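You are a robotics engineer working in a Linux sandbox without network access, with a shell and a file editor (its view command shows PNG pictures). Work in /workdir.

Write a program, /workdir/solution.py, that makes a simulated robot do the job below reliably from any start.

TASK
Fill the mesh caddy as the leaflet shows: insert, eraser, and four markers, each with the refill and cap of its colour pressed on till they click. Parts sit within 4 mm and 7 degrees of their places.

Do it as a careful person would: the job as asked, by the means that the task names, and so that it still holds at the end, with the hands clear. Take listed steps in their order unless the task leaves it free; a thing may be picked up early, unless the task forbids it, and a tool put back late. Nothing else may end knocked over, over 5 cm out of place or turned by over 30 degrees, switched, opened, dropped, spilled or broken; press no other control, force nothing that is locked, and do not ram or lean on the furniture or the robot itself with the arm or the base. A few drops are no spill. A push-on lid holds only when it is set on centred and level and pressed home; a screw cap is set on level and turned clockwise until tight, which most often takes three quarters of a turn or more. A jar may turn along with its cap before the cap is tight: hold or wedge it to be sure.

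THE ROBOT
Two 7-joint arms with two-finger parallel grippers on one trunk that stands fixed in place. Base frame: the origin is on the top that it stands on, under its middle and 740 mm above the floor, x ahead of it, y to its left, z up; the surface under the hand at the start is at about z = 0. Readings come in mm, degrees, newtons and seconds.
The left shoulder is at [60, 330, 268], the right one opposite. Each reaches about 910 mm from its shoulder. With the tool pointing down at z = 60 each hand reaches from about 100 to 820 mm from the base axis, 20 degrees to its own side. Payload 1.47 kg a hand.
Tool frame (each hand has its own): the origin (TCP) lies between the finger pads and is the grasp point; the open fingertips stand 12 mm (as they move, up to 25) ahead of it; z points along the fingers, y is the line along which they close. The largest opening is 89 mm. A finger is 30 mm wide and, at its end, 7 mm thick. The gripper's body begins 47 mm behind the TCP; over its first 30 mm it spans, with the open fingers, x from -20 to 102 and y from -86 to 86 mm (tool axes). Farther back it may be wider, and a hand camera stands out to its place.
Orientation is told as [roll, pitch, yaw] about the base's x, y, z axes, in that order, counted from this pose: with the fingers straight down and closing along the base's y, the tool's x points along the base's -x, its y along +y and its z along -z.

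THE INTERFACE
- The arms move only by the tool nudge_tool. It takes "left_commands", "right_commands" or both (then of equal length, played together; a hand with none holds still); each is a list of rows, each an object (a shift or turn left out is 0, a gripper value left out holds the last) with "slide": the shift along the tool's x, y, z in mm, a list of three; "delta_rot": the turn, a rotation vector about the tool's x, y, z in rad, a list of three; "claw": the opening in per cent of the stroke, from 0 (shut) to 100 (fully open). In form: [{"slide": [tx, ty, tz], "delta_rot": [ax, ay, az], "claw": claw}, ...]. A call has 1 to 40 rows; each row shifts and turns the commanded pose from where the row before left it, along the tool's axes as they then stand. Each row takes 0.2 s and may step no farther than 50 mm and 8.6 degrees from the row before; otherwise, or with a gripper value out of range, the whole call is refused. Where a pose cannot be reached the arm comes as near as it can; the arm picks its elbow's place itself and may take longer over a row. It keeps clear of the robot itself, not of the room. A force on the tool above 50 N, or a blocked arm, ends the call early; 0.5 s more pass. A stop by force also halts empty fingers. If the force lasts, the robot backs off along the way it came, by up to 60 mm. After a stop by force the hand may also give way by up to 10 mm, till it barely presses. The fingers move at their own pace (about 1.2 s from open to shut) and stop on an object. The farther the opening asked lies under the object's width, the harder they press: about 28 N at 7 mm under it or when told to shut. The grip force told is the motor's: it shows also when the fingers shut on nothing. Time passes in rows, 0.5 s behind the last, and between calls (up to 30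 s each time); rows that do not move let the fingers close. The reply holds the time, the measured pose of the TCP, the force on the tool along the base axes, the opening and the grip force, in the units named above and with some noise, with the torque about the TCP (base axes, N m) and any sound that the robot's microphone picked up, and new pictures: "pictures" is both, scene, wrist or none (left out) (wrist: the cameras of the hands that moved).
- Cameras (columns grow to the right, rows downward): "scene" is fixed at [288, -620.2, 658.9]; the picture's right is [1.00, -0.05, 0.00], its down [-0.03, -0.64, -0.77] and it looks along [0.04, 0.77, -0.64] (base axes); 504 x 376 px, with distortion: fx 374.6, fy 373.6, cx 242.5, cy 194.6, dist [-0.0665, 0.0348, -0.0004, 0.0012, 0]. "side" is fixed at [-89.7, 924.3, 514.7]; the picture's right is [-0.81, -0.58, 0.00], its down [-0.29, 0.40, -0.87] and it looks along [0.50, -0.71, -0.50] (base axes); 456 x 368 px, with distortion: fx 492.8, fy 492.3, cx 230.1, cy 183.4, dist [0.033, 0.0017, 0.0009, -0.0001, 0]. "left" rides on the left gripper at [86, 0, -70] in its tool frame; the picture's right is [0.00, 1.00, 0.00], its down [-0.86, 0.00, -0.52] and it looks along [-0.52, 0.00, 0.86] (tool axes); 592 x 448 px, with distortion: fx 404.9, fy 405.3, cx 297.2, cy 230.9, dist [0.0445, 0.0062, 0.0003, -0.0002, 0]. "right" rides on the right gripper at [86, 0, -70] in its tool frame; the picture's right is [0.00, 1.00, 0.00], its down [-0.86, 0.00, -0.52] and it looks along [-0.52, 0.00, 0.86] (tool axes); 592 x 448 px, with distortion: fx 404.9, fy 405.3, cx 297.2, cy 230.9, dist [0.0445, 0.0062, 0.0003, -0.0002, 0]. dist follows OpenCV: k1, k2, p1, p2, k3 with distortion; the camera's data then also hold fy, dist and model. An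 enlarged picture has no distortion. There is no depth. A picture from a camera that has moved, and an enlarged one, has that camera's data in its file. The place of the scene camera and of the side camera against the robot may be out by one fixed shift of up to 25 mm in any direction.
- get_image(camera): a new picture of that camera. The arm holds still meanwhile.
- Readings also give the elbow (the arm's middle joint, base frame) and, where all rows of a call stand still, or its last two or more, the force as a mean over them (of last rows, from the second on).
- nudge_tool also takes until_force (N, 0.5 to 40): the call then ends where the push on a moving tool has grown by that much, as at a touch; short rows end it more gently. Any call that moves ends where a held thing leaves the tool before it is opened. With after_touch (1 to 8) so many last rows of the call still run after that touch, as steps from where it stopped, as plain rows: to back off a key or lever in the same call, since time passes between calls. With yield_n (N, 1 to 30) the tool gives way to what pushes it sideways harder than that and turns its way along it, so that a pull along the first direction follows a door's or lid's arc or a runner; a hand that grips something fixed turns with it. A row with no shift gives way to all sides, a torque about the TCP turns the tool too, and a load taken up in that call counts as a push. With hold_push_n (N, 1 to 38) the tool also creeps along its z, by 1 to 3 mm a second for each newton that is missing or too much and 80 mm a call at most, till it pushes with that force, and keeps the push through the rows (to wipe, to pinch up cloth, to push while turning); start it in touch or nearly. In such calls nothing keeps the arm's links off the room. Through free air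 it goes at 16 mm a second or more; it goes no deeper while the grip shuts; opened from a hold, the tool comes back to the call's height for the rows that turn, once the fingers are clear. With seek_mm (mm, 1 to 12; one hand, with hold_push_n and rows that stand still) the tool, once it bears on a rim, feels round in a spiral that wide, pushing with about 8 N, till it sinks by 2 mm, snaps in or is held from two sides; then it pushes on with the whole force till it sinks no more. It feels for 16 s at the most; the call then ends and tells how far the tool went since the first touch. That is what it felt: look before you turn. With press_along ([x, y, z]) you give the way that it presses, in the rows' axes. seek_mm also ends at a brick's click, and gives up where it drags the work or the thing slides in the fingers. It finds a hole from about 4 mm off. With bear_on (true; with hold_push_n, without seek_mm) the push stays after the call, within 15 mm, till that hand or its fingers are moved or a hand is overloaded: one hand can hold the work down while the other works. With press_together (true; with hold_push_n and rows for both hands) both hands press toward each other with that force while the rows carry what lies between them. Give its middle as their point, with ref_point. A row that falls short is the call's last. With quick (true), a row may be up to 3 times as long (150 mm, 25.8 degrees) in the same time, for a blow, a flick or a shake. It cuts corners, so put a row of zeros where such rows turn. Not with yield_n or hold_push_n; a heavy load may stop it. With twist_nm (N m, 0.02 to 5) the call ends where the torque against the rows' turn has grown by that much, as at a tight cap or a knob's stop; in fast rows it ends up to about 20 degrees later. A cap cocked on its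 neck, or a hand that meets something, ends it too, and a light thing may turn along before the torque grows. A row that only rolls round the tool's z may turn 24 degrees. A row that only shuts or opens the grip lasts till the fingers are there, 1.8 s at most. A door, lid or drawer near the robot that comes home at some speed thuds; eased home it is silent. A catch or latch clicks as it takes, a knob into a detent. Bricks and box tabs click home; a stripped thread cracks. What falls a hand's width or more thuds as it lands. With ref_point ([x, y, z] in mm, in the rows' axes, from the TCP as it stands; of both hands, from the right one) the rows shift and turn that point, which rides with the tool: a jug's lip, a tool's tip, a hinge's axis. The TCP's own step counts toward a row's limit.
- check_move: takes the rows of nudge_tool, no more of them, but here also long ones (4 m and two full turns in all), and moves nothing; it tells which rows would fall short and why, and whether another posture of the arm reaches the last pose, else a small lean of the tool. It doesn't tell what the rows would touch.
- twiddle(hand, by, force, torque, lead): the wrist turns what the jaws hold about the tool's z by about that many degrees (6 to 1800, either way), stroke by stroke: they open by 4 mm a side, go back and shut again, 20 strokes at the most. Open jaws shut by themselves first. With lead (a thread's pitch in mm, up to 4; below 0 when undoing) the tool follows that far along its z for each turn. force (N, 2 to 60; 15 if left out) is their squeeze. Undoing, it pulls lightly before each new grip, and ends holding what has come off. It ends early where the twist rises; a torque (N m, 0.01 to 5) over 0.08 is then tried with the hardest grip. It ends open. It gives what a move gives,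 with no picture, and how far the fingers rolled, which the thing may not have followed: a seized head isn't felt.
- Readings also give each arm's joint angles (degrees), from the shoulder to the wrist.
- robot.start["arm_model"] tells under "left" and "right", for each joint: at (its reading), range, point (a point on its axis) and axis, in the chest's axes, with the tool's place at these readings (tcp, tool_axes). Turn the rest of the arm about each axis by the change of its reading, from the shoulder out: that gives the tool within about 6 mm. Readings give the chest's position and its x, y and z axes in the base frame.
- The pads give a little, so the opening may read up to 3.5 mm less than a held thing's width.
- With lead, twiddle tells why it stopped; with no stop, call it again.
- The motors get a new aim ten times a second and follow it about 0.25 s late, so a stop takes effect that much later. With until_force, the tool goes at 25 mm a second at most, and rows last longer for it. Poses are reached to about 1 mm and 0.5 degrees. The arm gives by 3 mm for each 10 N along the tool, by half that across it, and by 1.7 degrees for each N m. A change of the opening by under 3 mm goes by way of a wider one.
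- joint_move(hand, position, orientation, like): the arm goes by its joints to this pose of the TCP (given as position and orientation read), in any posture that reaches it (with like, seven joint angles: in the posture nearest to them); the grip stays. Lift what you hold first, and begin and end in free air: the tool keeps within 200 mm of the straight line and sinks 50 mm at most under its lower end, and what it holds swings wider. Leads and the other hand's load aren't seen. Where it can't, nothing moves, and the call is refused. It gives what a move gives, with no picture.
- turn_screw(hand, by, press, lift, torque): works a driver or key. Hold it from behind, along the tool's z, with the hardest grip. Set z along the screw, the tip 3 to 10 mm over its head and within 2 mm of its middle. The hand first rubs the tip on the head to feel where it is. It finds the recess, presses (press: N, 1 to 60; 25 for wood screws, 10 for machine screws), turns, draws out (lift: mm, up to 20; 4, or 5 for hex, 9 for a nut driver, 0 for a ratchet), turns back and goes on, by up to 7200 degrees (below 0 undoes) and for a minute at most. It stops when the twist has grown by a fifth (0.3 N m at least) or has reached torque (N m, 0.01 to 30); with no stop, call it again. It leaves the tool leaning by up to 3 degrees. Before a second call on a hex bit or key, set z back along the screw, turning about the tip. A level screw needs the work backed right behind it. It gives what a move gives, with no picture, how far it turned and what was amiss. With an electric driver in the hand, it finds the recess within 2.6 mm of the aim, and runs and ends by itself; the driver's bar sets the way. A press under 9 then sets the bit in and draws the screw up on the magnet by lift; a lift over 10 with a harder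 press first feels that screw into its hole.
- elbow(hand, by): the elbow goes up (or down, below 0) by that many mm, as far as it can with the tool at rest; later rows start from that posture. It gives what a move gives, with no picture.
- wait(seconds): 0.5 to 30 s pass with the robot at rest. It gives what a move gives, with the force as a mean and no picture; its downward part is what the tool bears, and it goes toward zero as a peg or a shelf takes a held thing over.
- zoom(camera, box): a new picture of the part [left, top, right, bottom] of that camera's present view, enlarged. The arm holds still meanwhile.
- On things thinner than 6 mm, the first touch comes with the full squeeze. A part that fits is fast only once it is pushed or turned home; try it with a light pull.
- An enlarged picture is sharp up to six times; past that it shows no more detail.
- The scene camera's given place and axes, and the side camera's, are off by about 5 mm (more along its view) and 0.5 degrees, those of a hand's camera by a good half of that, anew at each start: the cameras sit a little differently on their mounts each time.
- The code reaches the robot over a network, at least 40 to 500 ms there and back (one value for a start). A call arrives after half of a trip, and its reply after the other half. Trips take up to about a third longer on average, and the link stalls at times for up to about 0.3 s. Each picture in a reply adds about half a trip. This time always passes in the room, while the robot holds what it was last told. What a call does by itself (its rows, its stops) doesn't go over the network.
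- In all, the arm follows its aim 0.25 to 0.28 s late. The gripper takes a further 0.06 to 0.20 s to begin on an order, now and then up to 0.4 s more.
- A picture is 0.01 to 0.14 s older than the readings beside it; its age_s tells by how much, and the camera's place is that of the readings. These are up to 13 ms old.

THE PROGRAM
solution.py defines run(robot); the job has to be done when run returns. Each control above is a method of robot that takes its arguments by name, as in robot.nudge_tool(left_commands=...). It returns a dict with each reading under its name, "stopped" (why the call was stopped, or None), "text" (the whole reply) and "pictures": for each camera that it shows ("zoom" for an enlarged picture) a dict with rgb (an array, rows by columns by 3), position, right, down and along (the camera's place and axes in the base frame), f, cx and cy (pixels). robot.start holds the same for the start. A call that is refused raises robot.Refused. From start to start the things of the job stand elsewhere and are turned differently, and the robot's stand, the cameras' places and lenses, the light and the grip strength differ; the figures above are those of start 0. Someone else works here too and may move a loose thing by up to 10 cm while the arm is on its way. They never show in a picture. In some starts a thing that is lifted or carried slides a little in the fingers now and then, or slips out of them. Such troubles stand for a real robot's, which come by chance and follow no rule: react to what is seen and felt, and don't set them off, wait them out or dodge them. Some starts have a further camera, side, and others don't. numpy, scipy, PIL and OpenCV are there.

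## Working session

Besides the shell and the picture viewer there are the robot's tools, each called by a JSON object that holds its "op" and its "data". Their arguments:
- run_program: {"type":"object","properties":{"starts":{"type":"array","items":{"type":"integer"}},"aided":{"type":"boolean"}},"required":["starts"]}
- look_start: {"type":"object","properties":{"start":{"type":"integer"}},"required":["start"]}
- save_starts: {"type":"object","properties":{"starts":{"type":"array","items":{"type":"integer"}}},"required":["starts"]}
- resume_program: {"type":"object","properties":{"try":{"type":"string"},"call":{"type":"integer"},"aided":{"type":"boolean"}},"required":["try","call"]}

Start 0 reads:
clock: 0.0
left_position: [383.4, 259.3, 288.9]
left_orientation: [0.1, -0.1, 0.1]
left_ft_force: [0.4, -0.2, -0.3]
left_wrist_torque: [0.01, 0.0, -0.04]
left_width: 88.8
left_grasp_force: 0.1
left_joint angles: [79.3, -49.6, -46.8, 131.6, -33.9, 87.6, -133.6]
left_elbow: [63.2, 534.3, 484.5]
right_position: [387.3, -58.9, 338.8]
right_orientation: [0.0, 0.0, 0.0]
right_ft_force: [-0.1, 0.4, 0.5]
right_wrist_torque: [0.0, -0.03, -0.03]
right_width: 88.7
right_grasp_force: 0.1
right_joint angles: [35.5, -10.5, 3.8, 110.0, 0.7, 80.5, -141.0]
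right_elbow: [59.7, -328.5, 564.6]
chest position: [0.1, 0.1, 267.8]
chest axes: [[1.0, 0.0, 0.0], [0.0, 1.0, 0.0], [0.0, 0.0, 1.0]]
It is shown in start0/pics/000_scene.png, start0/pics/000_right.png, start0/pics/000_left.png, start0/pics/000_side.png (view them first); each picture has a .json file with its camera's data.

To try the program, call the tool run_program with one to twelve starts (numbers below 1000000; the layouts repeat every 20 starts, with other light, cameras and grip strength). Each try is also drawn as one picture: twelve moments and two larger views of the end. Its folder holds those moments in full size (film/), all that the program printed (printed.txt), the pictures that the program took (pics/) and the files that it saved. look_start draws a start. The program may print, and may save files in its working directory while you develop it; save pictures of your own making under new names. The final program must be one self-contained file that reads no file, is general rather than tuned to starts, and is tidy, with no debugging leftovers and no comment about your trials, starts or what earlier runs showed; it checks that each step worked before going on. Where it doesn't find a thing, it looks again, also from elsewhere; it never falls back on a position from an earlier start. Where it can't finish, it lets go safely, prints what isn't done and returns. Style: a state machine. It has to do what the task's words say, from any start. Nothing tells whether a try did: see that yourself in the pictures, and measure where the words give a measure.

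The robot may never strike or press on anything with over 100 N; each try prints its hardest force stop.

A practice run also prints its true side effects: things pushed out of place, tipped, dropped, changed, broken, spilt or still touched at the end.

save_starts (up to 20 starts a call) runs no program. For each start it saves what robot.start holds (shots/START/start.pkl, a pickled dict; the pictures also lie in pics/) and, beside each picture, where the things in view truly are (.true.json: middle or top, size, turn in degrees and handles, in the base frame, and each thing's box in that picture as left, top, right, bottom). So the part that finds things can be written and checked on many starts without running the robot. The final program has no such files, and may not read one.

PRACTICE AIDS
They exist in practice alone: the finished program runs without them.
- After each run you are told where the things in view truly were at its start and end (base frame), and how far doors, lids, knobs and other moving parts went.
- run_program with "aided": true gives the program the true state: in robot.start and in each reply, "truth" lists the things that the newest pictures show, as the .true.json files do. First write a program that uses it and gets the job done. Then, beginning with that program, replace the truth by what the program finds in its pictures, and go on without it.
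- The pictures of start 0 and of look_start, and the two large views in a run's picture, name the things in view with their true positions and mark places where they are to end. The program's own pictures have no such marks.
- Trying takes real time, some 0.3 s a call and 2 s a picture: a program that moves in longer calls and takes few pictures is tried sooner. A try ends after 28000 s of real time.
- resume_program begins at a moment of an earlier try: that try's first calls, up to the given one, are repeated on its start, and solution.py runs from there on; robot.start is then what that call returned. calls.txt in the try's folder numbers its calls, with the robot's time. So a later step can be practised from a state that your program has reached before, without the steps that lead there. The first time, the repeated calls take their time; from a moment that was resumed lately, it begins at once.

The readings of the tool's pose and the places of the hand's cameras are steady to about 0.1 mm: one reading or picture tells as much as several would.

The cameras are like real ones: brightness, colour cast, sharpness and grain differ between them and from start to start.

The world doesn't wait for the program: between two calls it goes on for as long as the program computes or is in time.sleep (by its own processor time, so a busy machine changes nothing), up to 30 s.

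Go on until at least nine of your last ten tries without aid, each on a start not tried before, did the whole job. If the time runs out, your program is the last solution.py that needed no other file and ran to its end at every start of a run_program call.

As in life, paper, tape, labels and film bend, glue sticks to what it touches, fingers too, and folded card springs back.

```bash
cd /workdir; ls -laR . | head -50; cat start0/pics/*.json; nproc; free -g; python3 -c "import sys, numpy, scipy, cv2, PIL; print(sys.version, numpy.__version__, scipy.__version__, cv2.__version__, PIL.__version__)"
```

```text
.:
total 16
drwxr-xr-x  4 agent agent 4096 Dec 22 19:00 .
drwxr-xr-x 22 root  root  4096 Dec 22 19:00 ..
drwxr-xr-x  2 agent agent 4096 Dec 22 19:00 pics
drwxr-xr-x  3 agent agent 4096 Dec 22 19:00 start0

./pics:
total 8
drwxr-xr-x 2 agent agent 4096 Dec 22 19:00 .
drwxr-xr-x 4 agent agent 4096 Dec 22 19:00 ..

./start0:
total 12
drwxr-xr-x 3 agent agent 4096 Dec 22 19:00 .
drwxr-xr-x 4 agent agent 4096 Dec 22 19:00 ..
drwxr-xr-x 2 agent agent 4096 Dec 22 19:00 pics

./start0/pics:
total 1136
drwxr-xr-x 2 agent agent   4096 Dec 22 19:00 .
drwxr-xr-x 3 agent agent   4096 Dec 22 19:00 ..
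-rw-r--r-- 1 agent agent    268 Jan  1  1970 000_left.json
-rw-r--r-- 1 agent agent 322221 Jan  1  1970 000_left.png
-rw-r--r-- 1 agent agent    271 Jan  1  1970 000_right.json
-rw-r--r-- 1 agent agent 315708 Jan  1  1970 000_right.png
-rw-r--r-- 1 agent agent    273 Jan  1  1970 000_scene.json
-rw-r--r-- 1 agent agent 265459 Jan  1  1970 000_scene.png
-rw-r--r-- 1 agent agent    271 Jan  1  1970 000_side.json
-rw-r--r-- 1 agent agent 227007 Jan  1  1970 000_side.png
{"position": [297.5, 258.8, 358.5], "right": [-0.0025, 1.0, -0.0], "down": [0.8543, 0.0021, 0.5197], "along": [0.5197, 0.0013, -0.8543], "f": 404.9, "cx": 297.2, "cy": 230.9, "fy": 405.3, "dist": [0.0445, 0.0062, 0.0003, -0.0002, 0], "model": "radial", "age_s": 0.041}{"position": [300.2, -58.6, 408.8], "right": [-0.0015, 1.0, -0.0007], "down": [0.8556, 0.0017, 0.5177], "along": [0.5177, 0.0001, -0.8556], "f": 404.9, "cx": 297.2, "cy": 230.9, "fy": 405.3, "dist": [0.0445, 0.0062, 0.0003, -0.0002, 0], "model": "radial", "age_s": 0.023}{"position": [288.0, -620.2, 658.9], "right": [0.9988, -0.0497, 0.0], "down": [-0.032, -0.6421, -0.7659], "along": [0.0381, 0.765, -0.6429], "f": 374.6, "cx": 242.5, "cy": 194.6, "fy": 373.6, "dist": [-0.0665, 0.0348, -0.0004, 0.0012, 0], "model": "radial", "age_s": 0.034}{"position": [-89.7, 924.3, 514.7], "right": [-0.8148, -0.5797, 0.0], "down": [-0.287, 0.4034, -0.8689], "along": [0.5037, -0.708, -0.4951], "f": 492.8, "cx": 230.1, "cy": 183.4, "fy": 492.3, "dist": [0.033, 0.0017, 0.0009, -0.0001, 0], "model": "radial", "age_s": 0.046}2
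               total        used        free      shared  buff/cache   available
Mem:               3           0           3           0           0           3
Swap:              0           0           0
3.13.15 (main, Aug  5 2026, 12:25:43) [GCC 15.3.0] 2.3.5 1.16.1 4.12.0 12.3.0
```

View /workdir/start0/pics/000_scene.png

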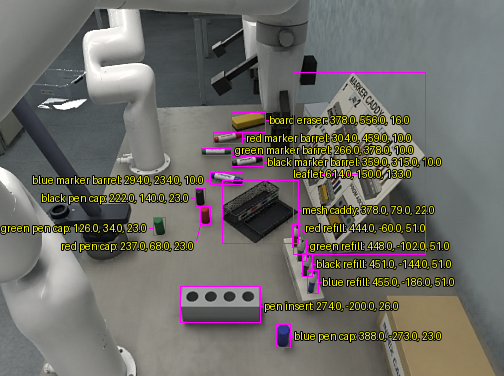

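View /workdir/start0/pics/000_right.png

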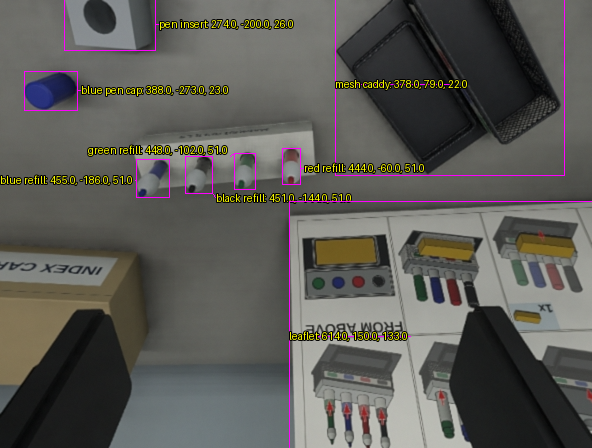

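View /workdir/start0/pics/000_left.png

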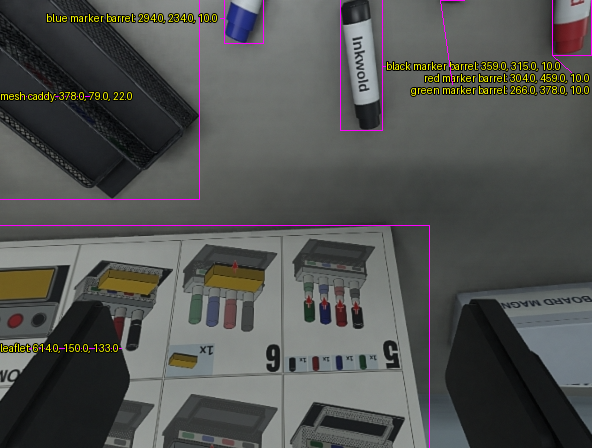

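View /workdir/start0/pics/000_side.png

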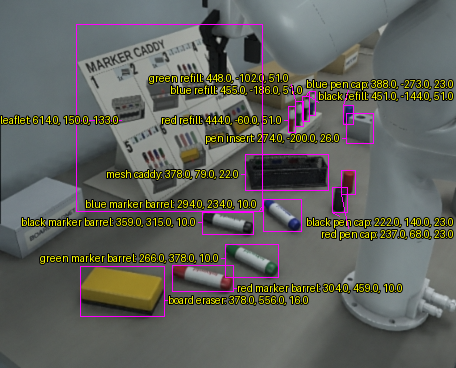

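{"op": "save_starts", "data": {"starts": [0,1,2,3,4,5,6,7,8,9,10,11,12,13,14,15,16,17,18,19]}}

```text
shots/0: start.pkl, pics/000_scene.true.json, pics/000_right.true.json, pics/000_left.true.json, pics/000_side.true.json
shots/1: start.pkl, pics/000_scene.true.json, pics/000_right.true.json, pics/000_left.true.json, pics/000_side.true.json
shots/2: start.pkl, pics/000_scene.true.json, pics/000_right.true.json, pics/000_left.true.json, pics/000_side.true.json
shots/3: start.pkl, pics/000_scene.true.json, pics/000_right.true.json, pics/000_left.true.json, pics/000_side.true.json
shots/4: start.pkl, pics/000_scene.true.json, pics/000_right.true.json, pics/000_left.true.json, pics/000_side.true.json
shots/5: start.pkl, pics/000_scene.true.json, pics/000_right.true.json, pics/000_left.true.json, pics/000_side.true.json
shots/6: start.pkl, pics/000_scene.true.json, pics/000_right.true.json, pics/000_left.true.json, pics/000_side.true.json
shots/7: start.pkl, pics/000_scene.true.json, pics/000_right.true.json, pics/000_left.true.json, pics/000_side.true.json
shots/8: start.pkl, pics/000_scene.true.json, pics/000_right.true.json, pics/000_left.true.json, pics/000_side.true.json
shots/9: start.pkl, pics/000_scene.true.json, pics/000_right.true.json, pics/000_left.true.json, pics/000_side.true.json
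shots/10: start.pkl, pics/000_scene.true.json, pics/000_right.true.json, pics/000_left.true.json, pics/000_side.true.json
shots/11: start.pkl, pics/000_scene.true.json, pics/000_right.true.json, pics/000_left.true.json, pics/000_side.true.json
shots/12: start.pkl, pics/000_scene.true.json, pics/000_right.true.json, pics/000_left.true.json, pics/000_side.true.json
shots/13: start.pkl, pics/000_scene.true.json, pics/000_right.true.json, pics/000_left.true.json, pics/000_side.true.json
shots/14: start.pkl, pics/000_scene.true.json, pics/000_right.true.json, pics/000_left.true.json, pics/000_side.true.json
shots/15: start.pkl, pics/000_scene.true.json, pics/000_right.true.json, pics/000_left.true.json, pics/000_side.true.json
shots/16: start.pkl, pics/000_scene.true.json, pics/000_right.true.json, pics/000_left.true.json, pics/000_side.true.json
shots/17: start.pkl, pics/000_scene.true.json, pics/000_right.true.json, pics/000_left.true.json, pics/000_side.true.json
shots/18: start.pkl, pics/000_scene.true.json, pics/000_right.true.json, pics/000_left.true.json, pics/000_side.true.json
shots/19: start.pkl, pics/000_scene.true.json, pics/000_right.true.json, pics/000_left.true.json, pics/000_side.true.json
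```

```bash
cd /workdir; ls shots/0 shots/0/pics; cat shots/0/pics/000_scene.true.json; echo; python3 -c "
import pickle
s=pickle.load(open('shots/0/start.pkl','rb'))
for k,v in s.items():
    if k=='pictures':
        for c,p in v.items(): print(c,{a:(b if a!='rgb' else b.shape) for a,b in p.items()})
    else: print(k,':',v)
"
```

```text
shots/0:
pics
start.pkl

shots/0/pics:
000_left.json
000_left.png
000_left.true.json
000_right.json
000_right.png
000_right.true.json
000_scene.json
000_scene.png
000_scene.true.json
000_side.json
000_side.png
000_side.true.json
{"time_s": 0.0, "things": [{"name": "mesh caddy", "centre": [378.0, 79.0, 22.0], "size": [160.0, 123.0, 44.0], "yaw": 40.0, "tilt": 0, "foot_top_z": [0.0, 44.0], "box": [222, 180, 298, 243]}, {"name": "pen insert", "centre": [274.0, -200.0, 26.0], "size": [150.0, 46.0, 52.0], "yaw": 177.0, "tilt": 0, "foot_top_z": [0.0, 52.0], "box": [180, 286, 260, 322]}, {"name": "board eraser", "centre": [378.0, 556.0, 16.0], "size": [110.0, 50.0, 32.0], "yaw": 22.0, "tilt": 0, "foot_top_z": [0.0, 32.0], "box": [231, 112, 265, 132]}, {"name": "black marker barrel", "centre": [359.0, 315.0, 10.0], "size": [21.0, 21.0, 95.0], "yaw": 102.0, "tilt": 90, "foot_top_z": [-3.0, 23.0], "box": [231, 156, 263, 166]}, {"name": "red marker barrel", "centre": [304.0, 459.0, 10.0], "size": [21.0, 21.0, 95.0], "yaw": 106.0, "tilt": 90, "foot_top_z": [-3.0, 23.0], "box": [213, 132, 242, 143]}, {"name": "blue marker barrel", "centre": [294.0, 234.0, 10.0], "size": [21.0, 21.0, 95.0], "yaw": 67.0, "tilt": 90, "foot_top_z": [-3.0, 23.0], "box": [210, 172, 243, 184]}, {"name": "green marker barrel", "centre": [266.0, 378.0, 10.0], "size": [21.0, 21.0, 95.0], "yaw": 87.0, "tilt": 90, "foot_top_z": [-3.0, 23.0], "box": [201, 148, 231, 155]}, {"name":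 "black refill", "centre": [451.0, -144.0, 51.0], "size": [16.0, 16.0, 94.0], "yaw": -85.0, "tilt": 0, "foot_top_z": [4.0, 98.0], "box": [302, 253, 312, 276]}, {"name": "black pen cap", "centre": [222.0, 140.0, 23.0], "size": [23.0, 23.0, 45.0], "yaw": 90.0, "tilt": 0, "foot_top_z": [0.0, 45.0], "box": [195, 188, 205, 206]}, {"name": "red refill", "centre": [444.0, -60.0, 51.0], "size": [16.0, 16.0, 94.0], "yaw": -85.0, "tilt": 0, "foot_top_z": [4.0, 98.0], "box": [292, 224, 301, 247]}, {"name": "red pen cap", "centre": [237.0, 68.0, 23.0], "size": [23.0, 23.0, 45.0], "yaw": -52.0, "tilt": 0, "foot_top_z": [0.0, 45.0], "box": [200, 206, 210, 224]}, {"name": "blue refill", "centre": [455.0, -186.0, 51.0], "size": [16.0, 16.0, 94.0], "yaw": -85.0, "tilt": 0, "foot_top_z": [4.0, 98.0], "box": [307, 270, 318, 293]}, {"name": "blue pen cap", "centre": [388.0, -273.0, 23.0], "size": [23.0, 23.0, 45.0], "yaw": -37.0, "tilt": 0, "foot_top_z": [0.0, 45.0], "box": [276, 324, 290, 347]}, {"name": "green refill", "centre": [448.0, -102.0, 51.0], "size": [16.0, 16.0, 94.0], "yaw": -85.0, "tilt": 0, "foot_top_z": [4.0, 98.0], "box": [297, 239, 306, 261]}, {"name": "green pen cap", "centre": [126.0, 34.0, 23.0], "size": [23.0, 23.0, 45.0], "yaw": -62.0, "tilt": 0, "foot_top_z": [0.0, 45.0], "box": [153, 217, 165, 235]}, {"name": "leaflet", "centre": [614.0, 150.0, 133.0], "size": [420.0, 193.0, 265.0], "yaw": -87.0, "tilt": 0, "foot_top_z": [0.0, 265.0], "box": [293, 72, 425, 254]}]}
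stopped : None
text : clock: 0.0
left_position: [383.4, 259.3, 288.9]
left_orientation: [0.1, -0.1, 0.1]
left_ft_force: [0.4, -0.2, -0.3]
left_wrist_torque: [0.01, 0.0, -0.04]
left_width: 88.8
left_grasp_force: 0.1
left_joint angles: [79.3, -49.6, -46.8, 131.6, -33.9, 87.6, -133.6]
left_elbow: [63.2, 534.3, 484.5]
right_position: [387.3, -58.9, 338.8]
right_orientation: [0.0, 0.0, 0.0]
right_ft_force: [-0.1, 0.4, 0.5]
right_wrist_torque: [0.0, -0.03, -0.03]
right_width: 88.7
right_grasp_force: 0.1
right_joint angles: [35.5, -10.5, 3.8, 110.0, 0.7, 80.5, -141.0]
right_elbow: [59.7, -328.5, 564.6]
chest position: [0.1, 0.1, 267.8]
chest axes: [[1.0, 0.0, 0.0], [0.0, 1.0, 0.0], [0.0, 0.0, 1.0]]
clock : 0.0
left_position : [383.4, 259.3, 288.9]
left_orientation : [0.1, -0.1, 0.1]
left_ft_force : [0.4, -0.2, -0.3]
left_wrist_torque : [0.01, 0.0, -0.04]
left_width : 88.8
left_grasp_force : 0.1
left_joint angles : [79.3, -49.6, -46.8, 131.6, -33.9, 87.6, -133.6]
left_elbow : [63.2, 534.3, 484.5]
right_position : [387.3, -58.9, 338.8]
right_orientation : [0.0, 0.0, 0.0]
right_ft_force : [-0.1, 0.4, 0.5]
right_wrist_torque : [0.0, -0.03, -0.03]
right_width : 88.7
right_grasp_force : 0.1
right_joint angles : [35.5, -10.5, 3.8, 110.0, 0.7, 80.5, -141.0]
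right_elbow : [59.7, -328.5, 564.6]
chest position : [0.1, 0.1, 267.8]
chest axes : [[1.0, 0.0, 0.0], [0.0, 1.0, 0.0], [0.0, 0.0, 1.0]]
scene {'position': array([ 288. , -620.2,  658.9]), 'right': array([ 0.9988, -0.0497,  0.    ]), 'down': array([-0.032 , -0.6421, -0.7659]), 'along': array([ 0.0381,  0.765 , -0.6429]), 'f': 374.6, 'cx': 242.5, 'cy': 194.6, 'fy': 373.6, 'dist': array([-0.0665,  0.0348, -0.0004,  0.0012,  0.    ]), 'model': 'radial', 'age_s': 0.034, 'rgb': (376, 504, 3)}
right {'position': array([300.2, -58.6, 408.8]), 'right': array([-1.5e-03,  1.0e+00, -7.0e-04]), 'down': array([0.8556, 0.0017, 0.5177]), 'along': array([ 5.177e-01,  1.000e-04, -8.556e-01]), 'f': 404.9, 'cx': 297.2, 'cy': 230.9, 'fy': 405.3, 'dist': array([ 0.0445,  0.0062,  0.0003, -0.0002,  0.    ]), 'model': 'radial', 'age_s': 0.023, 'rgb': (448, 592, 3)}
left {'position': array([297.5, 258.8, 358.5]), 'right': array([-0.0025,  1.    , -0.    ]), 'down': array([0.8543, 0.0021, 0.5197]), 'along': array([ 0.5197,  0.0013, -0.8543]), 'f': 404.9, 'cx': 297.2, 'cy': 230.9, 'fy': 405.3, 'dist': array([ 0.0445,  0.0062,  0.0003, -0.0002,  0.    ]), 'model': 'radial', 'age_s': 0.041, 'rgb': (448, 592, 3)}
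side {'position': array([-89.7, 924.3, 514.7]), 'right': array([-0.8148, -0.5797,  0.    ]), 'down': array([-0.287 ,  0.4034, -0.8689]), 'along': array([ 0.5037, -0.708 , -0.4951]), 'f': 492.8, 'cx': 230.1, 'cy': 183.4, 'fy': 492.3, 'dist': array([ 0.033 ,  0.0017,  0.0009, -0.0001,  0.    ]), 'model': 'radial', 'age_s': 0.046, 'rgb': (368, 456, 3)}
arm_model : {'left': {'at': [79.33, -49.56, -46.8, 131.63, -33.88, 87.56, -133.64], 'range': [[-175.0, 175.0], [-116.0, 118.0], [-175.0, 175.0], [-3.0, 181.0], [-175.0, 175.0], [-95.0, 178.0], [-175.0, 175.0]], 'point': [[60.0, 330.0, 0.0], [60.0, 330.0, 0.0], [18.7, 549.2, 190.1], [60.6, 533.3, 217.4], [330.1, 313.8, 267.6], [330.1, 313.8, 267.6], [382.9, 259.0, 170.7]], 'axis': [[0.0, 0.0, -1.0], [0.9827, 0.1851, 0.0], [0.1409, -0.748, -0.6486], [0.5852, 0.5914, -0.5549], [-0.6905, 0.7221, 0.0414], [0.7228, 0.691, 0.0025], [-0.0026, -0.0009, 1.0]], 'slides': [False, False, False, False, False, False, False], 'tcp': [383.2, 259.1, 20.9], 'tool_axes': [[-1.0, -0.0012, -0.0026], [-0.0012, 1.0, 0.0009], [0.0026, 0.0009, -1.0]]}, 'right': {'at': [35.46, -10.5, 3.77, 109.96, 0.7, 80.51, -140.95], 'range': [[-175.0, 175.0], [-116.0, 118.0], [-175.0, 175.0], [-3.0, 181.0], [-175.0, 175.0], [-95.0, 178.0], [-175.0, 175.0]], 'point': [[60.0, -330.0, 0.0], [60.0, -330.0, 0.0], [16.5, -361.0, 288.1], [56.5, -328.3, 297.7], [328.2, -106.7, 317.6], [328.2, -106.7, 317.6], [387.2, -58.8, 220.6]], 'axis': [[0.0, 0.0, 1.0], [-0.5801, 0.8145, 0.0], [-0.1484, -0.1057, 0.9833], [-0.6315, 0.7753, -0.012], [0.766, 0.6214, -0.1649], [-0.63, 0.7766, 0.0], [0.0, 0.0001, -1.0]], 'slides': [False, False, False, False, False, False, False], 'tcp': [387.2, -58.8, 70.8], 'tool_axes': [[-1.0, 0.0, 0.0], [0.0, 1.0, 0.0001], [0.0, 0.0001, -1.0]]}}
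```

```bash
cd /workdir; cat > summ.py <<'E'
import json,glob,pickle
for s in range(20):
    T={}
    for f in glob.glob(f'shots/{s}/pics/*.true.json'):
        for t in json.load(open(f))['things']: T[t['name']]=t
    st=pickle.load(open(f'shots/{s}/start.pkl','rb'))
    print('== start',s, list(st['pictures']), st['left_position'], st['right_position'], st['chest position'], st['pictures']['scene']['position'], st['pictures']['scene']['rgb'].shape, st['pictures']['left']['rgb'].shape, st['pictures']['left']['f'])
    for n in sorted(T, key=lambda n:n.split()[::-1]):
        t=T[n]; print('   ',n,t['centre'],t['size'],t['yaw'],t['tilt'], {k:v for k,v in t.items() if k not in('name','centre','size','yaw','tilt','box','foot_top_z')} or '')
E
python3 summ.py | head -150
```

```text
== start 0 ['scene', 'right', 'left', 'side'] [383.4, 259.3, 288.9] [387.3, -58.9, 338.8] [0.1, 0.1, 267.8] [ 288.  -620.2  658.9] (376, 504, 3) (448, 592, 3) 404.9
    black marker barrel [359.0, 315.0, 10.0] [21.0, 21.0, 95.0] 102.0 90 
    blue marker barrel [294.0, 234.0, 10.0] [21.0, 21.0, 95.0] 67.0 90 
    green marker barrel [266.0, 378.0, 10.0] [21.0, 21.0, 95.0] 87.0 90 
    red marker barrel [304.0, 459.0, 10.0] [21.0, 21.0, 95.0] 106.0 90 
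    mesh caddy [378.0, 79.0, 22.0] [160.0, 123.0, 44.0] 40.0 0 
    black pen cap [222.0, 140.0, 23.0] [23.0, 23.0, 45.0] 90.0 0 
    blue pen cap [388.0, -273.0, 23.0] [23.0, 23.0, 45.0] -37.0 0 
    green pen cap [126.0, 34.0, 23.0] [23.0, 23.0, 45.0] -62.0 0 
    red pen cap [237.0, 68.0, 23.0] [23.0, 23.0, 45.0] -52.0 0 
    board eraser [378.0, 556.0, 16.0] [110.0, 50.0, 32.0] 22.0 0 
    pen insert [274.0, -200.0, 26.0] [150.0, 46.0, 52.0] 177.0 0 
    leaflet [614.0, 150.0, 133.0] [420.0, 193.0, 265.0] -87.0 0 
    black refill [451.0, -144.0, 51.0] [16.0, 16.0, 94.0] -85.0 0 
    blue refill [455.0, -186.0, 51.0] [16.0, 16.0, 94.0] -85.0 0 
    green refill [448.0, -102.0, 51.0] [16.0, 16.0, 94.0] -85.0 0 
    red refill [444.0, -60.0, 51.0] [16.0, 16.0, 94.0] -85.0 0 
== start 1 ['scene', 'right', 'left', 'side'] [398.5, 235.4, 293.0] [665.3, -330.1, 216.4] [0.1, 0.1, 268.0] [ 21.4 535.8 875.4] (376, 504, 3) (448, 592, 3) 404.9
    black marker barrel [265.0, 211.0, 10.0] [21.0, 21.0, 95.0] 101.0 90 
    blue marker barrel [208.0, 139.0, 10.0] [21.0, 21.0, 95.0] 89.0 90 
    green marker barrel [398.0, 188.0, 10.0] [21.0, 21.0, 95.0] 88.0 90 
    red marker barrel [324.0, 338.0, 10.0] [21.0, 21.0, 95.0] 113.0 90 
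    index card box [585.0, -440.0, 45.0] [180.0, 130.0, 90.0] -95.0 0 
    mesh caddy [361.0, -16.0, 22.0] [160.0, 123.0, 44.0] 44.0 0 
    black pen cap [193.0, -274.0, 23.0] [23.0, 23.0, 45.0] -93.0 0 
    blue pen cap [171.0, 13.0, 23.0] [23.0, 23.0, 45.0] 94.0 0 
    green pen cap [389.0, -444.0, 23.0] [23.0, 23.0, 45.0] -116.0 0 
    red pen cap [77.0, -197.0, 23.0] [23.0, 23.0, 45.0] 76.0 0 
    board eraser [171.0, 399.0, 16.0] [110.0, 50.0, 32.0] -180.0 0 
    pen insert [375.0, -240.0, 26.0] [150.0, 46.0, 52.0] 77.0 0 
    black refill [259.0, -274.0, 51.0] [16.0, 16.0, 94.0] -82.0 0 
    blue refill [265.0, -315.0, 51.0] [16.0, 16.0, 94.0] -82.0 0 
    green refill [253.0, -232.0, 51.0] [16.0, 16.0, 94.0] -82.0 0 
    red refill [247.0, -191.0, 51.0] [16.0, 16.0, 94.0] -82.0 0 
== start 2 ['scene', 'right', 'left', 'side'] [383.3, 79.8, 330.5] [387.3, -252.7, 330.8] [0.1, 0.0, 268.0] [ 666.  -651.   721.8] (376, 504, 3) (448, 592, 3) 404.9
    black marker barrel [285.0, 154.0, 10.0] [21.0, 21.0, 95.0] 89.0 90 
    blue marker barrel [280.0, 94.0, 10.0] [21.0, 21.0, 95.0] 110.0 90 
    green marker barrel [297.0, 244.0, 10.0] [21.0, 21.0, 95.0] 102.0 90 
    red marker barrel [336.0, 327.0, 10.0] [21.0, 21.0, 95.0] 112.0 90 
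    mesh caddy [327.0, -63.0, 22.0] [160.0, 123.0, 44.0] 105.0 0 
    black pen cap [172.0, -325.0, 11.0] [23.0, 23.0, 45.0] 74.0 90 
    blue pen cap [201.0, -261.0, 23.0] [23.0, 23.0, 45.0] 118.0 0 
    green pen cap [135.0, -88.0, 23.0] [23.0, 23.0, 45.0] -128.0 0 
    red pen cap [426.0, -455.0, 23.0] [23.0, 23.0, 45.0] -133.0 0 
    board eraser [452.0, 212.0, 16.0] [110.0, 50.0, 32.0] 138.0 0 
    pen insert [429.0, -271.0, 26.0] [150.0, 46.0, 52.0] -86.0 0 
    refill rack [339.0, -258.0, 18.0] [170.0, 44.0, 36.0] -84.0 0 
    black refill [341.0, -279.0, 51.0] [16.0, 16.0, 94.0] -84.0 0 
    blue refill [345.0, -320.0, 51.0] [16.0, 16.0, 94.0] -84.0 0 
    green refill [337.0, -237.0, 51.0] [16.0, 16.0, 94.0] -84.0 0 
    red refill [332.0, -195.0, 51.0] [16.0, 16.0, 94.0] -84.0 0 
== start 3 ['scene', 'right', 'left', 'side'] [370.8, 126.4, 328.4] [401.2, -230.9, 338.2] [-0.0, 0.0, 268.1] [168.2 724.8 580.9] (376, 504, 3) (448, 592, 3) 404.9
    black marker barrel [352.0, 218.0, 10.0] [21.0, 21.0, 95.0] 83.0 90 
    blue marker barrel [268.0, 95.0, 10.0] [21.0, 21.0, 95.0] 113.0 90 
    green marker barrel [222.0, 212.0, 10.0] [21.0, 21.0, 95.0] 68.0 90 
    red marker barrel [320.0, 345.0, 10.0] [21.0, 21.0, 95.0] 81.0 90 
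    mesh caddy [351.0, -39.0, 22.0] [160.0, 123.0, 44.0] 89.0 0 
    black pen cap [171.0, -387.0, 23.0] [23.0, 23.0, 45.0] -178.0 0 
    blue pen cap [220.0, -280.0, 23.0] [23.0, 23.0, 45.0] -97.0 0 
    green pen cap [248.0, -106.0, 23.0] [23.0, 23.0, 45.0] -172.0 0 
    red pen cap [183.0, 4.0, 23.0] [23.0, 23.0, 45.0] 138.0 0 
    board eraser [468.0, 170.0, 16.0] [110.0, 50.0, 32.0] 68.0 0 
    pen insert [492.0, -247.0, 26.0] [150.0, 46.0, 52.0] -91.0 0 
    refill rack [350.0, -279.0, 18.0] [170.0, 44.0, 36.0] -95.0 0 
    black refill [348.0, -300.0, 51.0] [16.0, 16.0, 94.0] -95.0 0 
    blue refill [345.0, -342.0, 51.0] [16.0, 16.0, 94.0] -95.0 0 
    green refill [352.0, -258.0, 51.0] [16.0, 16.0, 94.0] -95.0 0 
    red refill [355.0, -216.0, 51.0] [16.0, 16.0, 94.0] -95.0 0 
== start 4 ['scene', 'right', 'left', 'side'] [433.1, 163.1, 298.3] [421.5, -190.8, 276.6] [-0.1, -0.0, 268.0] [ 628.2 -526.5  834.7] (376, 504, 3) (448, 592, 3) 404.9
    black marker barrel [346.0, 202.0, 10.0] [21.0, 21.0, 95.0] 90.0 90 
    blue marker barrel [357.0, 148.0, 10.0] [21.0, 21.0, 95.0] 90.0 90 
    green marker barrel [351.0, 268.0, 10.0] [21.0, 21.0, 95.0] 72.0 90 
    red marker barrel [417.0, 377.0, 10.0] [21.0, 21.0, 95.0] 68.0 90 
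    mesh caddy [270.0, 8.0, 22.0] [160.0, 123.0, 44.0] 82.0 0 
    black pen cap [109.0, -133.0, 23.0] [23.0, 23.0, 45.0] -28.0 0 
    blue pen cap [322.0, -441.0, 23.0] [23.0, 23.0, 45.0] -79.0 0 
    green pen cap [280.0, -323.0, 23.0] [23.0, 23.0, 45.0] 88.0 0 
    red pen cap [274.0, -280.0, 23.0] [23.0, 23.0, 45.0] -83.0 0 
    board eraser [486.0, 26.0, 16.0] [110.0, 50.0, 32.0] 127.0 0 
    pen insert [467.0, -136.0, 26.0] [150.0, 46.0, 52.0] 89.0 0 
    refill rack [350.0, -208.0, 18.0] [170.0, 44.0, 36.0] -93.0 0 
    black refill [349.0, -229.0, 51.0] [16.0, 16.0, 94.0] -93.0 0 
    blue refill [347.0, -271.0, 51.0] [16.0, 16.0, 94.0] -93.0 0 
    green refill [351.0, -187.0, 51.0] [16.0, 16.0, 94.0] -93.0 0 
    red refill [354.0, -145.0, 51.0] [16.0, 16.0, 94.0] -93.0 0 
== start 5 ['scene', 'right', 'left', 'side'] [345.5, 307.9, 350.4] [385.2, -71.4, 327.2] [-0.0, 0.1, 267.9] [-105.2 -259.6  817.2] (376, 504, 3) (448, 592, 3) 404.9
    black marker barrel [445.0, 258.0, 10.0] [21.0, 21.0, 95.0] 102.0 90 
    blue marker barrel [278.0, 271.0, 10.0] [21.0, 21.0, 95.0] 96.0 90 
    green marker barrel [237.0, 351.0, 10.0] [21.0, 21.0, 95.0] 110.0 90 
    red marker barrel [289.0, 448.0, 10.0] [21.0, 21.0, 95.0] 105.0 90 
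    mesh caddy [430.0, 103.0, 22.0] [160.0, 123.0, 44.0] -69.0 0 
    black pen cap [127.0, -212.0, 23.0] [23.0, 23.0, 45.0] -37.0 0 
    blue pen cap [164.0, -113.0, 23.0] [23.0, 23.0, 45.0] -2.0 0 
    green pen cap [439.0, -94.0, 23.0] [23.0, 23.0, 45.0] -90.0 0 
    red pen cap [485.0, -167.0, 23.0] [23.0, 23.0, 45.0] -36.0 0 
    board eraser [511.0, 359.0, 16.0] [110.0, 50.0, 32.0] 32.0 0 
    pen insert [235.0, 140.0, 26.0] [150.0, 46.0, 52.0] -153.0 0 
    refill rack [345.0, -151.0, 18.0] [170.0, 44.0, 36.0] -94.0 0 
    black refill [343.0, -172.0, 51.0] [16.0, 16.0, 94.0] -94.0 0 
    blue refill [340.0, -214.0, 51.0] [16.0, 16.0, 94.0] -94.0 0 
    green refill [346.0, -130.0, 51.0] [16.0, 16.0, 94.0] -94.0 0 
    red refill [349.0, -88.0, 51.0] [16.0, 16.0, 94.0] -94.0 0 
== start 6 ['scene', 'right', 'left', 'side'] [345.8, 183.6, 350.7] [365.8, -139.4, 314.5] [-0.0, -0.2, 268.1] [288.5 724.6 679.2] (376, 504, 3) (448, 592, 3) 404.9
    black marker barrel [265.0, 220.0, 10.0] [21.0, 21.0, 95.0] 101.0 90 
    blue marker barrel [216.0, 116.0, 10.0] [21.0, 21.0, 95.0] 75.0 90 
    green marker barrel [325.0, 288.0, 10.0] [21.0, 21.0, 95.0] 75.0 90 
    red marker barrel [287.0, 361.0, 10.0] [21.0, 21.0, 95.0] 113.0 90 
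    mesh caddy [382.0, -21.0, 22.0] [160.0, 123.0, 44.0] -78.0 0 
    black pen cap [167.0, -296.0, 23.0] [23.0, 23.0, 45.0] 107.0 0 
    blue pen cap [285.0, -273.0, 23.0] [23.0, 23.0, 45.0] 56.0 0 
    green pen cap [440.0, -141.0, 23.0] [23.0, 23.0, 45.0] -16.0 0 
    red pen cap [178.0, -224.0, 23.0] [23.0, 23.0, 45.0] 118.0 0 
    board eraser [511.0, 240.0, 16.0] [110.0, 50.0, 32.0] 61.0 0 
    pen insert [447.0, -259.0, 26.0] [150.0, 46.0, 52.0] -86.0 0 
    refill rack [350.0, -245.0, 18.0] [170.0, 44.0, 36.0] -90.0 0 
    black refill [350.0, -266.0, 51.0] [16.0, 16.0, 94.0] -90.0 0 
    blue refill [350.0, -308.0, 51.0] [16.0, 16.0, 94.0] -90.0 0 
    green refill [350.0, -224.0, 51.0] [16.0, 16.0, 94.0] -90.0 0 
    red refill [350.0, -182.0, 51.0] [16.0, 16.0, 94.0] -90.0 0 
== start 7 ['scene', 'right', 'left', 'side'] [429.4, 172.0, 262.8] [373.5, -117.4, 335.9] [0.0, -0.2, 268.0] [  86.9 -677.   582.5] (376, 504, 3) (448, 592, 3) 404.9
    black marker barrel [218.0, 220.0, 10.0] [21.0, 21.0, 95.0] 97.0 90 
    blue marker barrel [367.0, 193.0, 10.0] [21.0, 21.0, 95.0] 90.0 90 
    green marker barrel [417.0, 286.0, 10.0] [21.0, 21.0, 95.0] 92.0 90 
    red marker barrel [318.0, 345.0, 10.0] [21.0, 21.0, 95.0] 108.0 90 
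    mesh caddy [278.0, 17.0, 22.0] [160.0, 123.0, 44.0] 61.0 0 
    black pen cap [466.0, -77.0, 23.0] [23.0, 23.0, 45.0] 25.0 0 
    blue pen cap [128.0, -241.0, 23.0] [23.0, 23.0, 45.0] -94.0 0 
    green pen cap [263.0, -312.0, 23.0] [23.0, 23.0, 45.0] -155.0 0 
    red pen cap [404.0, 12.0, 23.0] [23.0, 23.0, 45.0] 148.0 0 
    board eraser [576.0, 242.0, 16.0] [110.0, 50.0, 32.0] -101.0 0 
    pen insert [296.0, -175.0, 26.0] [150.0, 46.0, 52.0] 167.0 0 
    refill rack [427.0, -233.0, 18.0] [170.0, 44.0, 36.0] -98.0 0 
    black refill [424.0, -254.0, 51.0] [16.0, 16.0, 94.0] -98.0 0 
    blue refill [418.0, -296.0, 51.0] [16.0, 16.0, 94.0] -98.0 0 
    green refill [430.0, -213.0, 51.0] [16.0, 16.0, 94.0] -98.0 0 
    red refill [435.0, -171.0, 51.0] [16.0, 16.0, 94.0] -98.0 0 
== start 8 ['scene', 'right', 'left', 'side'] [445.1, 126.6, 274.0] [413.3, -267.5, 281.4] [0.0, 0.1, 268.0] [654.1 389.  788.1] (376, 504, 3) (448, 592, 3) 404.9
    black marker barrel [392.0, 114.0, 10.0] [21.0, 21.0, 95.0] 81.0 90 
    blue marker barrel [214.0, -25.0, 10.0] [21.0, 21.0, 95.0] 115.0 90 
    green marker barrel [238.0, 144.0, 10.0] [21.0, 21.0, 95.0] 107.0 90 
    red marker barrel [297.0, 225.0, 10.0] [21.0, 21.0, 95.0] 85.0 90 
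    mesh caddy [399.0, -167.0, 22.0] [160.0, 123.0, 44.0] 170.0 0 
    black pen cap [367.0, -20.0, 23.0] [23.0, 23.0, 45.0] 155.0 0 
    blue pen cap [438.0, 51.0, 23.0] [23.0, 23.0, 45.0] 91.0 0 
    green pen cap [479.0, -320.0, 23.0] [23.0, 23.0, 45.0] -37.0 0 
    red pen cap [322.0, -410.0, 23.0] [23.0, 23.0, 45.0] 78.0 0 
    board eraser [479.0, 223.0, 16.0] [110.0, 50.0, 32.0] -152.0 0 
    pen insert [226.0, -508.0, 26.0] [150.0, 46.0, 52.0] 130.0 0 
    refill rack [405.0, -392.0, 18.0] [170.0, 44.0, 36.0] -85.0 0 
    black refill [407.0, -413.0, 51.0] [16.0, 16.0, 94.0] -85.0 0 Traceback (most recent call last):
  File "/workdir/summ.py", line 9, in <module>
    t=T[n]; print('   ',n,t['centre'],t['size'],t['yaw'],t['tilt'], {k:v for k,v in t.items() if k not in('name','centre','size','yaw','tilt','box','foot_top_z')} or '')
            ~~~~~^^^^^^^^^^^^^^^^^^^^^^^^^^^^^^^^^^^^^^^^^^^^^^^^^^^^^^^^^^^^^^^^^^^^^^^^^^^^^^^^^^^^^^^^^^^^^^^^^^^^^^^^^^^^^^^^^^^^^^^^^^^^^^^^^^^^^^^^^^^^^^^^^^^^^^^^
BrokenPipeError: [Errno 32] Broken pipe
```

```bash
cd /workdir; mkdir -p v; python3 -c "
import pickle,cv2,numpy as np
for g in range(0,20,10):
  ims=[]
  for s in range(g,g+10):
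    st=pickle.load(open(f'shots/{s}/start.pkl','rb'))
    im=st['pictures']['scene']['rgb'][:,:,::-1].copy()
    im=cv2.resize(im,(504,376)); cv2.putText(im,str(s),(5,25),0,0.9,(0,255,255),2); ims.append(im)
  ims+= [ims[0]*0]*2
  cv2.imwrite(f'v/scenes{g}.png',np.vstack([np.hstack(ims[i:i+4]) for i in (0,4,8)]))
"
```

```text
(no output)
```

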